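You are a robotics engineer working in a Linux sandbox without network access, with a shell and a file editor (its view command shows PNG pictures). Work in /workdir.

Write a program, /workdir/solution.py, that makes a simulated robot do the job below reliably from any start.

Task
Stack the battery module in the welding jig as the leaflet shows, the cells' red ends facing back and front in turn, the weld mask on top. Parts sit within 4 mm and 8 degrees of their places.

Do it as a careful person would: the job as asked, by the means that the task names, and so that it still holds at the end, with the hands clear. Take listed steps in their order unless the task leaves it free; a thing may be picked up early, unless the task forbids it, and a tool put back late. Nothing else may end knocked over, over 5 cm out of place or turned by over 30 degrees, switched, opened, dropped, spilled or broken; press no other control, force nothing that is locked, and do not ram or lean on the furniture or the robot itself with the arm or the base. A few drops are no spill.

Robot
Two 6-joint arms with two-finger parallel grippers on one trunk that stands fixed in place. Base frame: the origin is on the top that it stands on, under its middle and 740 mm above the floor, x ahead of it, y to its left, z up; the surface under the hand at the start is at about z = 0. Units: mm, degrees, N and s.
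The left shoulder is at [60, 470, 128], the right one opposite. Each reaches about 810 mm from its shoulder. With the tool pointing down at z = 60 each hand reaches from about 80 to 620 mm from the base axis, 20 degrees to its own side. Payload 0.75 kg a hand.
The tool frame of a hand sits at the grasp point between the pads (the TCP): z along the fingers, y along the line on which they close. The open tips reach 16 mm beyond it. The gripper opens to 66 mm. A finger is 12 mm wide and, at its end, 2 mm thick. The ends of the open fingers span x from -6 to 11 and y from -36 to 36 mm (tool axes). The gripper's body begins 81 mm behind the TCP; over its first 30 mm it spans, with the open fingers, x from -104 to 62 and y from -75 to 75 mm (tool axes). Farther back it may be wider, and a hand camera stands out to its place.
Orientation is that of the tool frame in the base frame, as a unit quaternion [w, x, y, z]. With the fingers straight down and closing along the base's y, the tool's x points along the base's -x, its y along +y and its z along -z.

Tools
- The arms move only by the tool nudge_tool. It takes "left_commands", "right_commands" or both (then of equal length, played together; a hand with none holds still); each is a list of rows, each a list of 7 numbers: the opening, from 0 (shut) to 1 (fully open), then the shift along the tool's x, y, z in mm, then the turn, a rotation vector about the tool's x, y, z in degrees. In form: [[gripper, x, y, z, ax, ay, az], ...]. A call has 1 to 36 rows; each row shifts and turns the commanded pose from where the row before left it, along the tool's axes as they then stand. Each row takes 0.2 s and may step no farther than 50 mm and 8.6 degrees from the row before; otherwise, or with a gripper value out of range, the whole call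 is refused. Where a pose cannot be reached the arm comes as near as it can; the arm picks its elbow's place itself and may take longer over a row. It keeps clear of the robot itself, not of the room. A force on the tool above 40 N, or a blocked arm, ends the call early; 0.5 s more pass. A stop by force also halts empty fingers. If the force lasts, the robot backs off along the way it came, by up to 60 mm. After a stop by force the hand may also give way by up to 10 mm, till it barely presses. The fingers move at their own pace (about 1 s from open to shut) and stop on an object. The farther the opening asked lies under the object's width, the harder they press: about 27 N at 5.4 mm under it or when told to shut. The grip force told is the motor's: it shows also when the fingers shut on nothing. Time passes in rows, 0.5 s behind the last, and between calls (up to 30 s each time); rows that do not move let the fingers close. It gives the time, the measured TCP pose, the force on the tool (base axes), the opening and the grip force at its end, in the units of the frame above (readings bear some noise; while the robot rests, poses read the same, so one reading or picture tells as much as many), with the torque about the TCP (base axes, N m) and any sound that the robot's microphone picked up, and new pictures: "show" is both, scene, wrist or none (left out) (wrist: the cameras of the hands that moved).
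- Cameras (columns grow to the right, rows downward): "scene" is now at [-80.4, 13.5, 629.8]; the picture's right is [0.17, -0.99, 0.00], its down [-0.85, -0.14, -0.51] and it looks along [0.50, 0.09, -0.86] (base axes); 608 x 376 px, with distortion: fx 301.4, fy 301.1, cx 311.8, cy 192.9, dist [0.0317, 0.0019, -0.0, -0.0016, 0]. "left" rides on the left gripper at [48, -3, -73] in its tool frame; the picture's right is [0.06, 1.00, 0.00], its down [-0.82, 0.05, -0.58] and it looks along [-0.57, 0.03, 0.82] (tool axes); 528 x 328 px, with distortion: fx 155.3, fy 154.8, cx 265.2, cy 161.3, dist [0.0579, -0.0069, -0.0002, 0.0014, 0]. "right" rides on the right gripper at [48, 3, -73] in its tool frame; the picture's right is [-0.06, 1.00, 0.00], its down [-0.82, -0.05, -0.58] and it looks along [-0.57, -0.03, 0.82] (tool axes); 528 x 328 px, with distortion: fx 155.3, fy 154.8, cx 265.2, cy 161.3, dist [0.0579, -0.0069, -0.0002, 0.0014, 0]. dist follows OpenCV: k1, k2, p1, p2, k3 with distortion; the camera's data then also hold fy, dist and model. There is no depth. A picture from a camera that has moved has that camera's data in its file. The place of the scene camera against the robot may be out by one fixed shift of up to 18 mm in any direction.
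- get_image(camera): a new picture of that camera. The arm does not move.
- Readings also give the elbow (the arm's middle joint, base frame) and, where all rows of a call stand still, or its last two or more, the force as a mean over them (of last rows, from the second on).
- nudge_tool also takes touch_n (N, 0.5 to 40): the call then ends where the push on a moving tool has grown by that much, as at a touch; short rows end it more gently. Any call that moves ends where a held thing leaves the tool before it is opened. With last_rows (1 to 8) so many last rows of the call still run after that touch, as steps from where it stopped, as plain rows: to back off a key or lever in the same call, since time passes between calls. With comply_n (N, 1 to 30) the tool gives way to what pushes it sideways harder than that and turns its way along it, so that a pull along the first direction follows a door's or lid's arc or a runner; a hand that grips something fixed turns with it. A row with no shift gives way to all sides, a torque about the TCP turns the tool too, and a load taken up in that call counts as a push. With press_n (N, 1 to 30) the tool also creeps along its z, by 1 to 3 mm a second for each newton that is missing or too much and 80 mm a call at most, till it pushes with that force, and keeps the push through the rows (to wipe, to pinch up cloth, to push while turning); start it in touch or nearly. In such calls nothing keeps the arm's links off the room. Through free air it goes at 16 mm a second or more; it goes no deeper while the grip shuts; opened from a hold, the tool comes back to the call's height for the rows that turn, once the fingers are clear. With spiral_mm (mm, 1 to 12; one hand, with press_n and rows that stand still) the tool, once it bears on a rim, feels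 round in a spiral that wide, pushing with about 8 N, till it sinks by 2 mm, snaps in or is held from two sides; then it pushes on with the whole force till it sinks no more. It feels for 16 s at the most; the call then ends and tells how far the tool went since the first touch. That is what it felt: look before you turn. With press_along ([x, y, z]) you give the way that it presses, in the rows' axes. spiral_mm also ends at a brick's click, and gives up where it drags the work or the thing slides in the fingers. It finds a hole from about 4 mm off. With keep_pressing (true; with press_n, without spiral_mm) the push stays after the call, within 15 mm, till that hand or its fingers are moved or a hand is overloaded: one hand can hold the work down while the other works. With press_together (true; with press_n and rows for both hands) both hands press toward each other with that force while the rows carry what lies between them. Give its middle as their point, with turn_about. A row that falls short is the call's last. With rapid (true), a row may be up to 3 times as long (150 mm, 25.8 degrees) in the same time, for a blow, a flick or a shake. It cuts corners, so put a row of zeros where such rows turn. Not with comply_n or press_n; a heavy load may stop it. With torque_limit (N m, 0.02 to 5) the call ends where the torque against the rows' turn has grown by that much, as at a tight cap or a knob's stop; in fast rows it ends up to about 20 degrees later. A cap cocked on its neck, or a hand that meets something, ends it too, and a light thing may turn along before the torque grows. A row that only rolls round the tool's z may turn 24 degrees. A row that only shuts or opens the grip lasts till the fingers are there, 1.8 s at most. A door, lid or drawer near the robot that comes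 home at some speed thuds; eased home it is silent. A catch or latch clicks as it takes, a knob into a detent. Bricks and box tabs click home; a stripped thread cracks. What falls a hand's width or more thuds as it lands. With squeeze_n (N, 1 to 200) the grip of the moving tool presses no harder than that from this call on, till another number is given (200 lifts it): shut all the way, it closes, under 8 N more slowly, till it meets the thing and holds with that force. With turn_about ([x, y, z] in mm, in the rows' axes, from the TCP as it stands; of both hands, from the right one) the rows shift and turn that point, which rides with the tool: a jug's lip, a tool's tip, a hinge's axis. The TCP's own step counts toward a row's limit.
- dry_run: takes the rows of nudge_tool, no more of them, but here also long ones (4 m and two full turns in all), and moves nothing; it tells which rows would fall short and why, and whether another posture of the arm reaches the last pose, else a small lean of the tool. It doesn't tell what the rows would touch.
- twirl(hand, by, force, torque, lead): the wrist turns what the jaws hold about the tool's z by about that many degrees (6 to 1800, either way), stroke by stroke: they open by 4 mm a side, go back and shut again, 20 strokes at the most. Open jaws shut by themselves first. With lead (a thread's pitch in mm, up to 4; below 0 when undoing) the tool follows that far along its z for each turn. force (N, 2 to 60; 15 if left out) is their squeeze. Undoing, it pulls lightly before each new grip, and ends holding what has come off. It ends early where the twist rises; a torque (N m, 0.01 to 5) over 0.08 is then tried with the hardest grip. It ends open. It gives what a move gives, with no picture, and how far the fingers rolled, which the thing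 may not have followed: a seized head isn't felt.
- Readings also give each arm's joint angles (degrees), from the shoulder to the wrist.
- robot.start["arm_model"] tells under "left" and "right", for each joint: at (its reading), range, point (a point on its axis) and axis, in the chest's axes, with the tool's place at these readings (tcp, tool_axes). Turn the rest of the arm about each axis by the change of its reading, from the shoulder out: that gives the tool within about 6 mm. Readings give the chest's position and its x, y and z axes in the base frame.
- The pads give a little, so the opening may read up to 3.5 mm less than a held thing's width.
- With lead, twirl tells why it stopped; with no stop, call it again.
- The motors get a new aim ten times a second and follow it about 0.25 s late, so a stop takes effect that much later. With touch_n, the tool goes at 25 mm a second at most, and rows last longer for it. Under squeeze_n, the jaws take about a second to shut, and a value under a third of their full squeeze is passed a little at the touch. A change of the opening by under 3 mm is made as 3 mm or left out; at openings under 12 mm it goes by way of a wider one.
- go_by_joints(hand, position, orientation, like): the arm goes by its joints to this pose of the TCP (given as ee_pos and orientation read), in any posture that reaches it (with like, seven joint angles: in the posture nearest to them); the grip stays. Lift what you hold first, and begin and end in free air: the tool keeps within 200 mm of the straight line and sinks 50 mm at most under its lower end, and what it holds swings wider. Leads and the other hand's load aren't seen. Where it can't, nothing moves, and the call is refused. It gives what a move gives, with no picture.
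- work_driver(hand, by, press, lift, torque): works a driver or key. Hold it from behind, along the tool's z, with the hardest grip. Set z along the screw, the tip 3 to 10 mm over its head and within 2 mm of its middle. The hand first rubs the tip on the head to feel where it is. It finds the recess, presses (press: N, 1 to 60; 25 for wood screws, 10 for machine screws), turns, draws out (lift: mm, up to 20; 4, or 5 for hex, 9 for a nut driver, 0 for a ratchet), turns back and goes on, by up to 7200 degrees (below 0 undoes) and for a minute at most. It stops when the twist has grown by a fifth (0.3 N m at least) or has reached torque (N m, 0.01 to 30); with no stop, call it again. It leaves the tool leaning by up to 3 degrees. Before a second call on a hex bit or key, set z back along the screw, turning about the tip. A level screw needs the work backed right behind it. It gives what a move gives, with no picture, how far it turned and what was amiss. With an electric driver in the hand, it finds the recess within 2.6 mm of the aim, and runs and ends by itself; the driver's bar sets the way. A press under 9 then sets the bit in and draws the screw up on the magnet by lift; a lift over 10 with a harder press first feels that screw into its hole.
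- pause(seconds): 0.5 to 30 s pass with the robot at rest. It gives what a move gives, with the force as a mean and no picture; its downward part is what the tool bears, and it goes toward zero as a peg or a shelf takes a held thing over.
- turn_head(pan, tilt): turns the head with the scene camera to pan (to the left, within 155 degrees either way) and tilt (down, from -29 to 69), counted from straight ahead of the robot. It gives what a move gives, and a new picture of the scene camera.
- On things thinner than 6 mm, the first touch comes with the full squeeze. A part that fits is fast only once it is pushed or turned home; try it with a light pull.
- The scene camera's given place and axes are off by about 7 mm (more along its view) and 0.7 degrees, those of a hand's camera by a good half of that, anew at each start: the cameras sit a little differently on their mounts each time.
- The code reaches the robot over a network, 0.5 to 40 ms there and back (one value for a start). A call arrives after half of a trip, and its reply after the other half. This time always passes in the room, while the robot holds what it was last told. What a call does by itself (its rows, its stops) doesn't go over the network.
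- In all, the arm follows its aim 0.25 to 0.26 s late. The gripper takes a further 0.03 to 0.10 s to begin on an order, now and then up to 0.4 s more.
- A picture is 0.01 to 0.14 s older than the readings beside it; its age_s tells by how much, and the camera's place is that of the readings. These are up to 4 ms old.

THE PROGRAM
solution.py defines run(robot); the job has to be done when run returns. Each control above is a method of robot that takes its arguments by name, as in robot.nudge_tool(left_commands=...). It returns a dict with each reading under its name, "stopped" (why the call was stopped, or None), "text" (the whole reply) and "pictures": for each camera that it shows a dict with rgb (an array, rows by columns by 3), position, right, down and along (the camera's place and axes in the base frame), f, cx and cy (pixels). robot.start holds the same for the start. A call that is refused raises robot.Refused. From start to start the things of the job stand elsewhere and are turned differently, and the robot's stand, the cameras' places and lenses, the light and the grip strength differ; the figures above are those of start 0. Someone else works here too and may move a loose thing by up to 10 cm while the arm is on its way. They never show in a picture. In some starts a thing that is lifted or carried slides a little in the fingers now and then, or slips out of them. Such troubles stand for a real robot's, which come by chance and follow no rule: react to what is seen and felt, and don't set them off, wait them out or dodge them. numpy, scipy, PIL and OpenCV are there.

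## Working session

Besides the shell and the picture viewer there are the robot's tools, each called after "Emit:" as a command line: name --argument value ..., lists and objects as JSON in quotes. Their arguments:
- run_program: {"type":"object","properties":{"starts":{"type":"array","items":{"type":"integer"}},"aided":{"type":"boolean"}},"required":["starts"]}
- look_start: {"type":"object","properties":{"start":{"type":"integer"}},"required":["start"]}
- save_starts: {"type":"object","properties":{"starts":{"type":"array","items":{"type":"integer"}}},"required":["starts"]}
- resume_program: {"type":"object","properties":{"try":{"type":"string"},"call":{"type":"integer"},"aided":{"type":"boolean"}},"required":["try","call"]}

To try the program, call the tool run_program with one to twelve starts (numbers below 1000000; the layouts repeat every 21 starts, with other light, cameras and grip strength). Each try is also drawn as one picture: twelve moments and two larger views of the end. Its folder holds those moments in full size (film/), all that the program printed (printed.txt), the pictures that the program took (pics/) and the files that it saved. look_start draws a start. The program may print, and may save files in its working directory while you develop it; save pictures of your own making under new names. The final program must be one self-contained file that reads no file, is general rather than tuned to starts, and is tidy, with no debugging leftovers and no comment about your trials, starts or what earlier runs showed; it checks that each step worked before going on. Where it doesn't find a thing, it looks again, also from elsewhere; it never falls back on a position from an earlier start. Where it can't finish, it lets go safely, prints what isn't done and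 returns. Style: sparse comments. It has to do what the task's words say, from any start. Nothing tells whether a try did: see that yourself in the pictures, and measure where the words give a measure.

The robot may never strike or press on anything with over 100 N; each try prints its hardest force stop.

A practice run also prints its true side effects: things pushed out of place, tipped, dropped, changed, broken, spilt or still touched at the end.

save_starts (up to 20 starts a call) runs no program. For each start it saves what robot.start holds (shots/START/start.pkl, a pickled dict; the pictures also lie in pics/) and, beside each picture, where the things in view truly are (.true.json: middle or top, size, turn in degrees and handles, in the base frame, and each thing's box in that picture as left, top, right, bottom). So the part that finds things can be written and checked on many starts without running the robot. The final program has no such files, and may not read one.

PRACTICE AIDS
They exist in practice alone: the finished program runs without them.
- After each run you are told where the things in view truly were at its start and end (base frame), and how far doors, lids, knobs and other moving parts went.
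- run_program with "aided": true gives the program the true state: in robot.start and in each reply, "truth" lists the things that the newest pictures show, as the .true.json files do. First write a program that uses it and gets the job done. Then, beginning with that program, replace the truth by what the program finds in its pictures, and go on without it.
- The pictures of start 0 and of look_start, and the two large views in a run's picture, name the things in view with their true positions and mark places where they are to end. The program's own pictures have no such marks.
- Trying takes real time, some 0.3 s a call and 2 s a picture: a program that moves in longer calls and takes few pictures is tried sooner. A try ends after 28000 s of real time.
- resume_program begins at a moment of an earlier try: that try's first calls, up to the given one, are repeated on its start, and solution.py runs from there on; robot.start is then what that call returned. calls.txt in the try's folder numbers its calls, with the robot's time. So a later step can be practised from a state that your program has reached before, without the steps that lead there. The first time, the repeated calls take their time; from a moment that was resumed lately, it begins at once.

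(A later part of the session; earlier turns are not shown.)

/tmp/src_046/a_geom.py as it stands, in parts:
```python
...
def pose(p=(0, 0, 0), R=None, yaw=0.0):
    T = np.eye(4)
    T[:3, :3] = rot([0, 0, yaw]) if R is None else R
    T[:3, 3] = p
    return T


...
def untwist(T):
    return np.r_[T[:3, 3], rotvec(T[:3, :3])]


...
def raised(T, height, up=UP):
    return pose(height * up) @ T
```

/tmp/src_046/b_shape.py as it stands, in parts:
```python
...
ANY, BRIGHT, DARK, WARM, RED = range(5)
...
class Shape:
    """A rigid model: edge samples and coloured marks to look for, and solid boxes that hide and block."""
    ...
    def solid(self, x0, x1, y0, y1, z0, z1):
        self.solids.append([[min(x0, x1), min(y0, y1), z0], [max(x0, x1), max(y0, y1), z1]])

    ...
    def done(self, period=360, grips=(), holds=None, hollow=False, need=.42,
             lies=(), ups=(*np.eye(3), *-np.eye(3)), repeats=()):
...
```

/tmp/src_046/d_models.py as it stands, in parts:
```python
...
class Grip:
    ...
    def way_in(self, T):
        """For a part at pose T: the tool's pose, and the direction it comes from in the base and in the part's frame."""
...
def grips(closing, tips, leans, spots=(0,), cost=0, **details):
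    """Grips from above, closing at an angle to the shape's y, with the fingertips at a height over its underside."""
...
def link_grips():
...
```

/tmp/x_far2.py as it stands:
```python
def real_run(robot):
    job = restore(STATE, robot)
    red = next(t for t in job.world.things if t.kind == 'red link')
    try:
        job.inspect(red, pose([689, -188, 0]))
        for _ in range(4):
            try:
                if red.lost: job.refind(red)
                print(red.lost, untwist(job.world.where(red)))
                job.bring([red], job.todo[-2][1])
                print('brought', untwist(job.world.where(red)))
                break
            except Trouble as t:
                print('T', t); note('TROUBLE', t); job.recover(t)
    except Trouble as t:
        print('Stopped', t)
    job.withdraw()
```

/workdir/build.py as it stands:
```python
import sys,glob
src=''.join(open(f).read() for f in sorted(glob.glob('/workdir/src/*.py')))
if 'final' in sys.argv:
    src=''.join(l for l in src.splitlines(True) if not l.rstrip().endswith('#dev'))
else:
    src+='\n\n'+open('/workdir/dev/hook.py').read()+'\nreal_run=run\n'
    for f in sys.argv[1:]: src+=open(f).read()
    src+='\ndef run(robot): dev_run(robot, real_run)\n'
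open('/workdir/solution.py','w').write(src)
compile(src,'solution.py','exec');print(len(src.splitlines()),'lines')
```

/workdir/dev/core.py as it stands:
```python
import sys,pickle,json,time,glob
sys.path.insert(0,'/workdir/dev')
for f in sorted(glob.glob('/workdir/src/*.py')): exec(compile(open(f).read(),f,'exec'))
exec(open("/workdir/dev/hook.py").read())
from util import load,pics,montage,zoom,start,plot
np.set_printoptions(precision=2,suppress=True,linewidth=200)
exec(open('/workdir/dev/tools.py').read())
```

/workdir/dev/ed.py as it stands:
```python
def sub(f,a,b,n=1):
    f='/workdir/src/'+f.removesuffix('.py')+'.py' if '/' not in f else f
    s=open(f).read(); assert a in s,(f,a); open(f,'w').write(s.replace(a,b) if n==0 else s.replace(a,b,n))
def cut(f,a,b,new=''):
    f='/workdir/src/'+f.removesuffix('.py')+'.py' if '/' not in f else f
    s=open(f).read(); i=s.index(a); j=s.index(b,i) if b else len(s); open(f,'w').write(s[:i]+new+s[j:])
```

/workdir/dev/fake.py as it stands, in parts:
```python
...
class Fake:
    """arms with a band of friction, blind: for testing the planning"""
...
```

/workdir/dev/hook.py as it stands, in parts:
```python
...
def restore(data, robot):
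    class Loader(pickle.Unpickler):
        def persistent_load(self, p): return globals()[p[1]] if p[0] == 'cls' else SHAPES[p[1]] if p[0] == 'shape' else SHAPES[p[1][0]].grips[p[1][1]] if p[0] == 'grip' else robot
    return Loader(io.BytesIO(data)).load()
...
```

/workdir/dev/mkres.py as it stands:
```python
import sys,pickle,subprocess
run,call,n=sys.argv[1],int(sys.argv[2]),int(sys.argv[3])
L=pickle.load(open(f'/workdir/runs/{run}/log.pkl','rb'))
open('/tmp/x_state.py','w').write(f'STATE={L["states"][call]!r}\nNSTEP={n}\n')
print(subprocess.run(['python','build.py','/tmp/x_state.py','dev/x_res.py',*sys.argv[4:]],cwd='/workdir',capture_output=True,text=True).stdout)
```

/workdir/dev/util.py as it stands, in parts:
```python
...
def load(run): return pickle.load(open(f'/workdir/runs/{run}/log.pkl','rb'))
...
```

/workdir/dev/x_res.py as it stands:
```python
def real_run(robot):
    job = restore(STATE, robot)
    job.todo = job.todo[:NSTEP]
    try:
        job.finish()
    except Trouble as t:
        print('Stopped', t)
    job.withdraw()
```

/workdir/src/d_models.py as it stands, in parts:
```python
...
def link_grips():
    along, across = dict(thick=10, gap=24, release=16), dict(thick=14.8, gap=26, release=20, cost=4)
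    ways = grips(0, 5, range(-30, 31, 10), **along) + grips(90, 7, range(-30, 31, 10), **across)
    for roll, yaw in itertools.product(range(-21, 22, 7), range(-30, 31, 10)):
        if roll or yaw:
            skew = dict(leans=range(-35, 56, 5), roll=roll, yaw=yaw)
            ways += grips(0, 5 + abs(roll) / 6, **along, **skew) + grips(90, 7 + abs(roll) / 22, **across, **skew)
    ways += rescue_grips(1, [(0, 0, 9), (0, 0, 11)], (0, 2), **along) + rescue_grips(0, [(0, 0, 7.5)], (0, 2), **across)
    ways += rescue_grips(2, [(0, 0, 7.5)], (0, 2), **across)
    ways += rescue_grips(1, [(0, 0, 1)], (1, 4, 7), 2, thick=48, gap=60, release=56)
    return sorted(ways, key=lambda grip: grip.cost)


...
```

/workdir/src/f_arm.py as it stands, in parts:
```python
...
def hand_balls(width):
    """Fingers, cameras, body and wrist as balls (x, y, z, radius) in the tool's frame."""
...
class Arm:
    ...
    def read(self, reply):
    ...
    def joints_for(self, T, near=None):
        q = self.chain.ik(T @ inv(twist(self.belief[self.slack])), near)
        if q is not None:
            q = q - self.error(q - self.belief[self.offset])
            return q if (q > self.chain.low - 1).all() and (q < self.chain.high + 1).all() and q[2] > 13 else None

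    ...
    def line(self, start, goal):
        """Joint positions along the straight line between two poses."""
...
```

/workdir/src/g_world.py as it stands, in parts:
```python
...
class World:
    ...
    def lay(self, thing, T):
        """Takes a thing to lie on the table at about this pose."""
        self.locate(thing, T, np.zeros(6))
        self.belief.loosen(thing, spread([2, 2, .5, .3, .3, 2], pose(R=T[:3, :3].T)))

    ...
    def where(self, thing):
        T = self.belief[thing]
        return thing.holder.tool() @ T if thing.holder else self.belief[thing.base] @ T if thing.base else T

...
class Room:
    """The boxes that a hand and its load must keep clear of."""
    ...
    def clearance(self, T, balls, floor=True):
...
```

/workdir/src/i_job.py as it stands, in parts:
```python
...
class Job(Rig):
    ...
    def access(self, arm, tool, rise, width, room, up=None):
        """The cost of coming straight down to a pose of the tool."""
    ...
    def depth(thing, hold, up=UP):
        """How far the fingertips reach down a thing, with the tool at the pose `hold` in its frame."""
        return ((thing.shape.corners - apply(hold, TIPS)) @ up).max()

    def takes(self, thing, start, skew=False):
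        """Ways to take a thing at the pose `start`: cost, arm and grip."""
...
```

Emit:
resume_program --try "049_start147" --call 254

```text
start 147: the program ran to its end; ended at 656 s after 28 calls; force stops 0; side effects: none; picture: runs/050_start147/film.png
truly, at the start (base frame, mm): small battery cell middle [363.0, 453.0, 65.0], turned -88.0 degrees; small battery cell middle [365.0, 391.0, 65.0], turned -88.0 degrees; small battery cell middle [368.0, 329.0, 65.0], turned -88.0 degrees; small battery cell middle [467.0, 457.0, 65.0], turned -88.0 degrees; small battery cell middle [469.0, 395.0, 65.0], turned -88.0 degrees; small battery cell middle [472.0, 333.0, 65.0], turned -88.0 degrees; insulating plate middle [412.0, -143.0, 57.0], turned -92.0 degrees; insulating plate middle [411.0, -179.0, 57.0], turned -92.0 degrees; insulating plate middle [410.0, -215.0, 57.0], turned -92.0 degrees; insulating plate middle [408.0, -251.0, 57.0], turned -92.0 degrees; insulating plate middle [407.0, -287.0, 57.0], turned -92.0 degrees; link carrier middle [169.0, -305.0, 7.0], turned -166.0 degrees; cell link middle [319.0, 43.0, 8.0], turned 73.0 degrees; cell link middle [434.0, 15.0, 8.0], turned -130.0 degrees; cell link middle [259.0, -181.0, 8.0], turned 126.0 degrees; cell link middle [417.0, -82.0, 8.0], turned 140.0 degrees
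truly, at the end (base frame, mm): small battery cell middle [363.0, 453.0, 65.0], turned -88.0 degrees; small battery cell middle [365.0, 391.0, 65.0], turned -88.0 degrees; small battery cell middle [368.0, 329.0, 65.0], turned -88.0 degrees; small battery cell middle [467.0, 457.0, 65.0], turned -88.0 degrees; small battery cell middle [469.0, 395.0, 65.0], turned -88.0 degrees; small battery cell middle [472.0, 333.0, 65.0], turned -88.0 degrees; insulating plate middle [412.0, -143.0, 57.0], turned -92.0 degrees; insulating plate middle [411.0, -179.0, 57.0], turned -92.0 degrees; insulating plate middle [410.0, -215.0, 57.0], turned -92.0 degrees; insulating plate middle [408.0, -251.0, 57.0], turned -92.0 degrees; insulating plate middle [407.0, -287.0, 57.0], turned -92.0 degrees; link carrier middle [169.0, -305.0, 7.0], turned -166.0 degrees; cell link middle [319.0, 43.0, 8.0], turned 73.0 degrees; cell link middle [434.0, 15.0, 8.0], turned -130.0 degrees; cell link middle [259.0, -181.0, 8.0], turned 126.0 degrees; cell link middle [417.0, -82.0, 8.0], turned 140.0 degrees
False [ 696.6 -179.9    0.2   -0.1   -0.1   80.3]
T no hand can bring the red link to its place
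False [ 693.9 -181.9    0.    -0.1   -0.1   80.8]
T no hand can bring the red link to its place
False [ 690.3 -185.9    0.1   -0.    -0.    80.5]
T no hand can bring the red link to its place
False [ 694.1 -181.9   -0.    -0.1   -0.1   80.7]
T no hand can bring the red link to its place
calls 28 wall 113 cpu 59
```

```bash
cd /workdir/dev; cat > t_b.py <<'E'
from core import *
exec(open('fake.py').read())
L=load('049_start147')
r=Fake(0);job=restore(L['states'][171],r);w=job.world;arm=job.arms[1];r.body=job.body
for t in w.things:
    if t.kind in('leaflet','table','rack'): print(t.kind,untwist(w.where(t)))
red=next(t for t in w.things if t.kind=='red link');w.lay(red,pose([694,-183,0],yaw=80.5))
room=Room(w,[red]);start_=w.where(red)
res=[]
for g in link_grips():
    if g.rescue: continue
    tool,up,own=g.way_in(start_)
    rise=job.depth(red,g.T,own)+g.rise
    qs=[arm.joints_for(raised(tool,h)) for h in (0,rise/2,rise)]
    if qs[0] is None: continue
    gap=min(room.clearance(raised(tool,h),hand_balls(g.gap)) for h in (0,rise/2,rise))
    res.append((gap,min(q[2] if q is not None else 0 for q in qs),qs[0][2],g.lean,g.skew,g.gap,g.cost,job.access(arm,tool,rise,g.gap,room,up)))
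res=np.array(sorted(res,reverse=True));print(len(res));print(res[:25])
E
python t_b.py
```

```text
leaflet [496.42  50.58   0.24   0.06  -0.03   0.12]
table [743.2   68.87  -1.37  -0.01  -0.05  -0.06]
rack [ 411.1  -219.49   -0.05    0.      0.     -2.36]
333
[[ -3.22  68.31  68.44  55.    36.62  26.    22.88    inf]
 [ -4.08  46.18  47.12  35.    36.62  26.    20.38    inf]
 [ -4.72  61.59  61.72  55.    21.    24.    13.88    inf]
 [ -5.42  50.73  51.55  35.    21.    24.    11.38    inf]
 [ -9.39  61.92  62.11  55.    17.2   24.    13.21    inf]
 [-11.12  52.43  52.71  55.    12.21  24.    10.88    inf]
 [-11.36  34.21  35.85  30.    36.62  26.    19.75    inf]
 [-11.72  62.35  62.59  55.    21.19  24.    12.54    inf]
 [-11.73  63.11  63.37  55.    30.    24.    11.88    inf]
 [-12.67  46.2   47.29  35.    17.2   24.    10.71    inf]
 [-13.25  51.34  51.57  55.    14.    24.    11.54    inf]
 [-13.29  45.84  46.95  30.    21.    24.    10.75    inf]
 [-13.44  63.47  63.77  50.    36.62  26.    22.25    inf]
 [-14.1   63.05  63.52  45.    29.    26.    19.96    inf]
 [-14.38  32.01  34.02  25.    23.26  24.    11.79    inf]
 [-14.5   37.54  38.95  30.    23.26  24.    12.42    inf]
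 [-14.6   41.69  42.72  35.    23.26  24.    13.04    inf]
 [-14.72  46.12  46.73  45.    23.26  24.    14.29    inf]
 [-14.8   48.43  48.81  50.    23.26  24.    14.92    inf]
 [-14.87  50.2   50.37  55.    23.26  24.    15.54    inf]
 [-14.97  48.29  48.78  50.    14.    24.    10.92    inf]
 [-15.39  48.24  48.81  50.    12.21  24.    10.25    inf]
 [-15.49  59.17  59.48  50.    21.    24.    13.25    inf]
 [-15.99  53.75  54.06  55.    20.    24.    10.21    inf]
 [-16.84  44.35  45.14  45.    14.    24.    10.29    inf]]
```

```bash
cd /workdir/dev; cat > t_b.py <<'E'
from core import *
exec(open('fake.py').read())
L=load('049_start147')
r=Fake(0);job=restore(L['states'][171],r);w=job.world;arm=job.arms[1];r.body=job.body
red=next(t for t in w.things if t.kind=='red link');w.lay(red,pose([694,-183,0],yaw=80.5))
leaf=next(t for t in w.things if t.kind=='leaflet')
def openmodel():
    s=Shape(10);s.line((0, -211.5, 5), (0, 211.5, 5), (-1, 0, 0), BRIGHT)
    for z in range(0,280,20): s.solid(.577*z-4,.577*z+26,-220,220,z,z+20);s.solid(.577*z,220,-120,120,z,z+20)
    s.solid(0,200,-218,218,0,6)
    return s.done(hollow=True)
along, across = dict(thick=10, gap=24, release=16), dict(thick=14.8, gap=26, release=20, cost=4)
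ways=[]
for roll,yaw in itertools.product(range(-28,29,7),range(-40,41,10)):
    if roll or yaw:
        skew = dict(leans=range(-35, 56, 5), roll=roll, yaw=yaw)
        for nm,gs in (('al',grips(0, 5 + abs(roll) / 6, **along, **skew)),('ac',grips(90, 7 + abs(roll) / 22, **across, **skew))):
            ways+=[(g,nm,roll,yaw) for g in gs]
for shape in (leaf.shape,openmodel()):
    leaf.shape=shape
    room=Room(w,[red]);start_=w.where(red)
    res=[]
    for g,nm,roll,yaw in ways:
        tool,up,own=g.way_in(start_)
        rise=job.depth(red,g.T,own)+g.rise
        c=job.access(arm,tool,rise,g.gap,room,up)
        if c<np.inf: res.append((round(float(c+g.cost),1),nm,roll,yaw,round(g.lean),round(float(room.clearance(tool,hand_balls(g.gap))),1)))
    print(len(res),sorted(res)[:14])
E
python t_b.py
```

```text
1 [(20.7, 'al', 28, 10, 55, 2.2)]
2 [(20.7, 'al', 28, 10, 55, 2.2), (26.6, 'ac', -28, 20, 55, 1.9)]
```

```bash
cd /workdir; python - <<'E'
import sys; sys.path.insert(0,'dev')
from ed import *
sub('d_models',"itertools.product(range(-21, 22, 7), range(-30, 31, 10)):","itertools.product(range(-35, 36, 7), range(-30, 31, 10)):")
E
cd dev; cat > t_b.py <<'E'
from core import *
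exec(open('fake.py').read())
L=load('049_start147')
r=Fake(0);job=restore(L['states'][171],r);w=job.world;arm=job.arms[1];r.body=job.body
red=next(t for t in w.things if t.kind=='red link')
for p in ([694,-183],[697,-180],[690,-186]):
    w.lay(red,pose([*p,0],yaw=80.5));t=time.time()
    print([(round(float(c),1),round(g.lean),round(float(g.skew)),g.gap) for c,a,g in job.takes(red,w.where(red),True)],time.time()-t)
E
python t_b.py; cd ..; python dev/mkres.py 049_start147 171 1 /tmp/x_far2.py
```

```text
[(27.6, 55, 30, 24), (31.4, 50, 40, 24)] 11.806834936141968
[] 11.462544679641724
[(26.1, 55, 30, 24), (30.1, 50, 40, 24), (33.2, 55, 34, 26)] 11.386634111404419
2501 lines
```

Emit:
resume_program --try "049_start147" --call 254

```text
start 147: the program ran to its end; ended at 791 s after 185 calls; force stops 0; side effects: none; picture: runs/051_start147/film.png
truly, at the start (base frame, mm): small battery cell middle [363.0, 453.0, 65.0], turned -88.0 degrees; small battery cell middle [365.0, 391.0, 65.0], turned -88.0 degrees; small battery cell middle [368.0, 329.0, 65.0], turned -88.0 degrees; small battery cell middle [467.0, 457.0, 65.0], turned -88.0 degrees; small battery cell middle [469.0, 395.0, 65.0], turned -88.0 degrees; small battery cell middle [472.0, 333.0, 65.0], turned -88.0 degrees; insulating plate middle [412.0, -143.0, 57.0], turned -92.0 degrees; insulating plate middle [411.0, -179.0, 57.0], turned -92.0 degrees; insulating plate middle [410.0, -215.0, 57.0], turned -92.0 degrees; insulating plate middle [408.0, -251.0, 57.0], turned -92.0 degrees; insulating plate middle [407.0, -287.0, 57.0], turned -92.0 degrees; link carrier middle [169.0, -305.0, 7.0], turned -166.0 degrees; cell link middle [319.0, 43.0, 8.0], turned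 73.0 degrees; cell link middle [434.0, 15.0, 8.0], turned -130.0 degrees; cell link middle [259.0, -181.0, 8.0], turned 126.0 degrees; cell link middle [417.0, -82.0, 8.0], turned 140.0 degrees
truly, at the end (base frame, mm): small battery cell middle [363.0, 453.0, 65.0], turned -88.0 degrees; small battery cell middle [365.0, 391.0, 65.0], turned -88.0 degrees; small battery cell middle [368.0, 329.0, 65.0], turned -88.0 degrees; small battery cell middle [467.0, 457.0, 65.0], turned -88.0 degrees; small battery cell middle [469.0, 395.0, 65.0], turned -88.0 degrees; small battery cell middle [472.0, 333.0, 65.0], turned -88.0 degrees; insulating plate middle [412.0, -143.0, 57.0], turned -92.0 degrees; insulating plate middle [411.0, -179.0, 57.0], turned -92.0 degrees; insulating plate middle [410.0, -215.0, 57.0], turned -92.0 degrees; insulating plate middle [408.0, -251.0, 57.0], turned -92.0 degrees; insulating plate middle [407.0, -287.0, 57.0], turned -92.0 degrees; link carrier middle [169.0, -305.0, 7.0], turned -166.0 degrees; cell link middle [319.0, 43.0, 8.0], turned 73.0 degrees; cell link middle [434.0, 15.0, 8.0], turned -130.0 degrees; cell link middle [259.0, -181.0, 8.0], turned 126.0 degrees; cell link middle [417.0, -82.0, 8.0], turned 140.0 degrees
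False [ 695.3 -181.2   -0.    -0.1   -0.1   80.9]
T no hand can bring the red link to its place
False [ 696.5 -179.8    0.2   -0.1   -0.1   80.7]
T no hand can bring the red link to its place
False [ 690.3 -186.2    0.1   -0.    -0.    82.2]
T the red link hangs too low in the fingers
False [119.7  -2.   -0.    0.   -0.  -89.8]
T the red link is not where it should be
calls 185 wall 252 cpu 56
```

```bash
cd /workdir; grep -v "fit [0-9]* jig" runs/051_start147/notes.txt | grep -v "    try" | cut -c1-170 | sed -n '8,60p'; ls runs/051_start147/pics | grep png | tr '\n' ' '
```

```text
26   confirm red link 0 0.41 88.08 0.93 [ 693.  -184.     3.9    0.    -0.1   78.1]
26   fit 1 red link  0.34 85 [-1.8  1.8 -0.1 -0.1  0.   2.8] chi 1.81
26 TROUBLE no hand can bring the red link to its place
30 leads red link 0.77 [ 691.8 -188.2] red link 0.28 [ 658.8 -182.2]
33   confirm red link 0 0.42 94.90 0.93 [ 692.7 -183.8    4.2   -0.1   -0.2   77.9]
33   fit 2 red link  0.37 90 [ 0.2 -0.1  1.  -0.3 -0.1  2.9] chi 1.85
33 TROUBLE no hand can bring the red link to its place
37 leads red link 0.88 [ 694.8 -185.2] red link 0.29 [ 661.8 -185.2]
40   confirm red link 0 0.50 59.83 0.93 [ 689.5 -186.9    1.4   -0.    -0.1   82.4]
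40   fit 3 red link  0.49 59 [-0.3  0.1  0.4 -0.1 -0.  -0.1] chi 0.47
56 carry red link right [ 690.3 -186.2    0.1   -0.    -0.    82.2] lean 25.00 22.08 40.31 False
58   fit 4 red link  0.62 83 [-0.2  0.5  2.7 -0.2 -0.3 -0.8] chi 2.60
60   fit 5 red link  0.65 86 [ 0.  -1.3  0.8 -0.2 -0.2  0.5] chi 3.83
69 grip miss [-1.3  0.2 -4.8 -0.4  0.1 -0.1]
70 width 13.70
72   fit 6 red link held 0.51 41 [-0.1  3.3 -0.7 10.2  1.3 -0.3] chi 1.60
72 depth 2.05 -0.52
72 TROUBLE the red link hangs too low in the fingers
75 put red link False [120.   0.   0.   0.   0.  90.]
91   fit 7 red link held 0.43 35 [-0.1  0.  -0.4  0.1  0.3  0.3] chi 0.91
93   fit 8 red link held 0.54 33 [-0.1 -0.  -0.3 -0.   0.4  0.4] chi 1.08
93 seat 3.38 3.46 [ 0.2  1.9 -3.4 -0.1  0.2  0.1]
97   fit 9 red link  0.67 33 [ 2.4 -0.4 -0.   0.  -0.1  0.2] chi 1.13
97 placed red link [ 2.  -0.3 -0.   0.  -0.   0.2]
113 carry red link left [119.7  -2.   -0.    0.   -0.  -89.8] lean 20.00 12.00 0.00 False
140   fit 10 red link  0.64 70 [-3.6 -0.9  0.2 -0.   0.1 -1.1] chi 2.19
142   fit 11 red link  0.55 80 [ 0.2  0.3  0.3 -0.  -0.  -0.2] chi 0.87
145 grip miss [ 0.2  0.4 -0.2  0.1 -0.1  0.1]
146 width 9.90
148   fit 12 red link held 0.66 71 [ 0.6 -0.2  0.9 -0.2  0.2 -0.5] chi 1.53
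148 depth 8.29 8.36
148 put red link True [-18.  -96.9 125.2   0.    0.    0. ]
169   fit 14 red link held 0.65 73 [-0.3 -0.1 -0.1  0.   0.3  0.2] chi 1.07
171   fit 16 red link held 0.66 71 [-0.1  0.  -0.2  0.1  0.1  0.2] chi 0.89
172   peck True [-0.1  0.2 -1.   0.6 -0.1 -0.4]
174   fit 18 red link held 0.62 69 [-0.1  0.1  0.3  0.1 -0.   0.1] chi 1.04
174 entry 6.80 0 -6.49 -6.46 [-0.4 -0.8 -0.   0.  -0.2 -0.2]
176   fit 20 red link held 0.63 73 [0.  0.1 0.1 0.  0.1 0. ] chi 0.71
176 seat -1.82 -1.66 [-1.4 -0.4  1.8  0.3  0.1  0. ]
180   fit 22 red link  0.06 32 [ 4.8 -0.   2.9 -0.2  0.2  1.3] chi 2.34
180 TROUBLE the red link is not where it should be
300_scene.png 303_right.png 306_right.png 308_scene.png 311_left.png 315_right.png 319_left.png 324_right.png 327_right.png 332_right.png 335_right.png 339_right.png 342_right.png 361_right.png 363_right.png 375_right.png 395_right.png 397_right.png 401_right.png 444_left.png 446_left.png 452_left.png 474_left.png 476_left.png 479_left.png 481_left.png 485_left.png 
```

View /workdir/runs/051_start147/film.png

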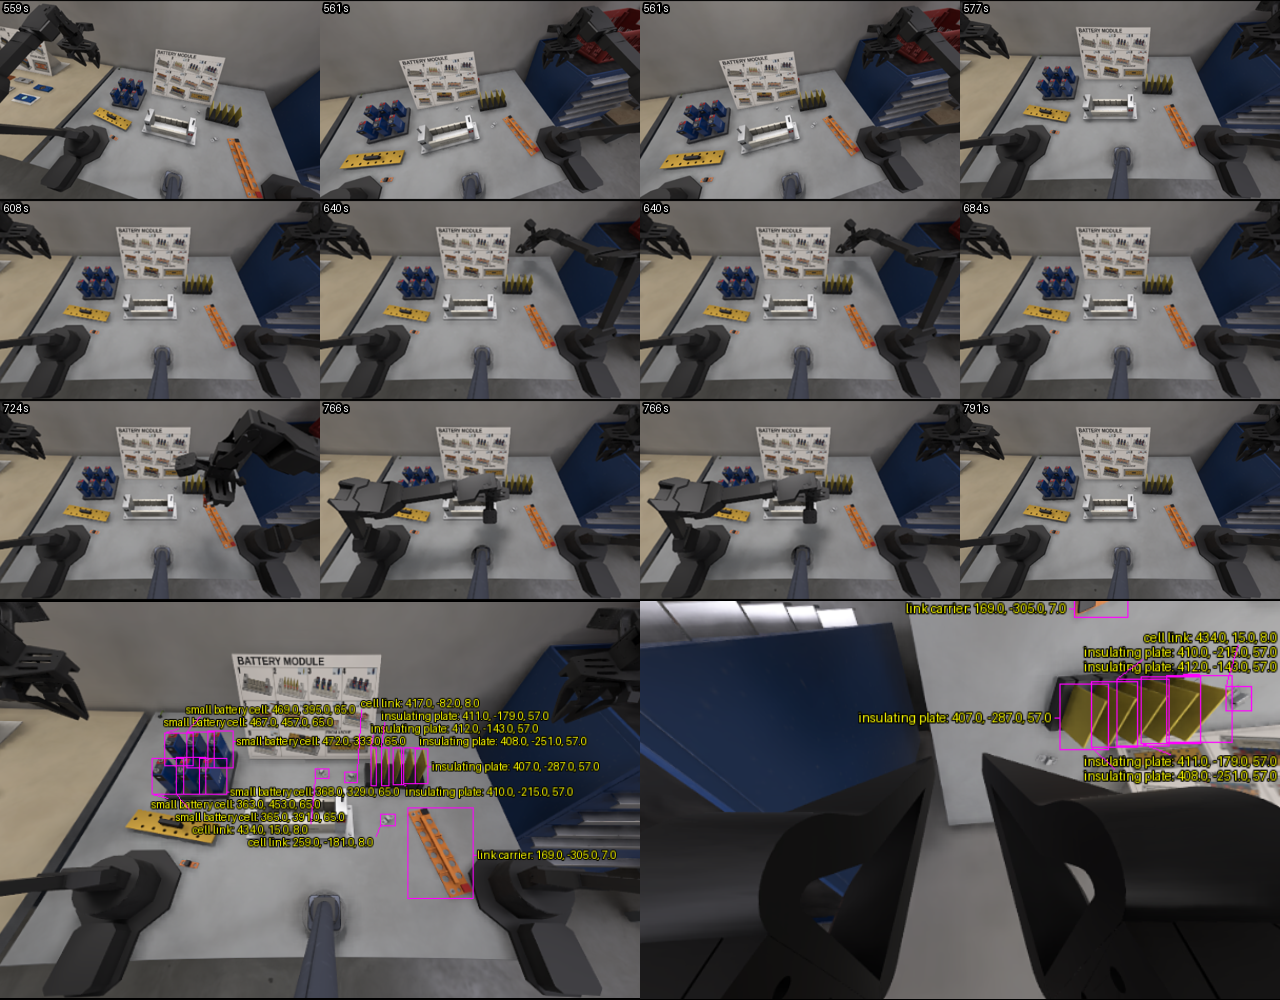

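```bash
cd /workdir; python build.py final; awk 'length>126' solution.py | head; python -m pyflakes solution.py 2>&1 | head; diff /tmp/final_046.py solution.py; cp solution.py /tmp/final_052.py; rm -rf /tmp/src_052; cp -r src /tmp/src_052
```

```text
2379 lines
python3.13: No module named pyflakes
596c596
<     for roll, yaw in itertools.product(range(-21, 22, 7), range(-30, 31, 10)):
---
>     for roll, yaw in itertools.product(range(-35, 36, 7), range(-30, 31, 10)):
937c937
< SLACK = spread([.5, .5, .6, .2, .2, .15])
---
> OFFSET, SLACK = spread([1, 1, 1.3, 2.2, 2, 2.2]), spread([.5, .5, .6, .2, .2, .15])
998c998
<         belief.set(self.offset, np.zeros(6), spread([1, 1, 1.3, 2.2, 2, 2.2]))
---
>         belief.set(self.offset, np.zeros(6), OFFSET)
1317a1318,1326
>     def align(self, view, thing):
>         """Starts the errors of an arm's wrist joints from the guess that best explains its first picture."""
>         def merit(guess):
>             self.belief.set(view.source.offset, guess, OFFSET)
>             return self.match(view, thing)[1].evidence() - 2 * norm(guess)
> 
>         guesses = [e * size * np.eye(6)[joint] for joint, size in ((3, 7), (4, 7), (5, 7), (5, 13)) for e in (-1, 1)]
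>         self.belief.set(view.source.offset, max([np.zeros(6), *guesses], key=merit), OFFSET)
> 
1445,1447c1454,1461
<                 found.append((fit.score, flat(view.T @ fit.T @ inv(rest), 0), rest))
<         score, T, rest = max(found, key=lambda f: f[0], default=(0, T, None))
<         if score < .42 or likeness(view, self.marks(thing), T) < (.35 if upright(rest) else .15):
---
>                 found.append((fit.score, view.T @ fit.T @ inv(rest), rest))
>         if not found:
>             return False
>         score, T, rest = max(found, key=lambda f: f[0])
>         alike = likeness(view, self.marks(thing), T)
>         # In shadow a link's edges are faint, so there its colours must make up for them.
>         need = .34 if thing.kind in LINKS and upright(rest) and alike > .72 else .42
>         if score < need or alike < (.35 if upright(rest) else .15):
1449,1450c1463,1464
<         self.lay(thing, T @ rest)
<         thing.lost = not self.see(view, thing, .36)
---
>         self.lay(thing, pose(view.on_level(view.pixels(T[:3, 3]), 0)[0], yaw=yaw_of(T)) @ rest)
>         thing.lost = not self.see(view, thing, need - .06)
1670,1671c1684,1685
<             for turn in (0, 45, -45, 90, -90, 140, -140):
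<                 for slant in (0, -15, 15, 30, 45):
---
>             for turn in (0, 45, -45, 90, -90, 140, -140, 20, -20):
>                 for slant in (0, -15, 15, 30, 45, 55):
1678c1692
<                         awkward = abs(turn) / 6 + abs(slant) / 2 + norm(way) / 20
---
>                         awkward = abs(turn) / 6 + abs(slant) / 2 + 4 * max(0, slant - 45) + norm(way) / 20
1737c1751,1754
<                     seen += self.world.see(arm.look(), self.jig)
---
>                     view = arm.look()
>                     if not seen:
>                         self.world.align(view, self.jig)
>                     seen += self.world.see(view, self.jig)
1778c1795
<         for _ in range(1 + thing.handled):
---
>         for _ in range(1 + (thing.handled or thing.kind in LINKS[1:])):
```

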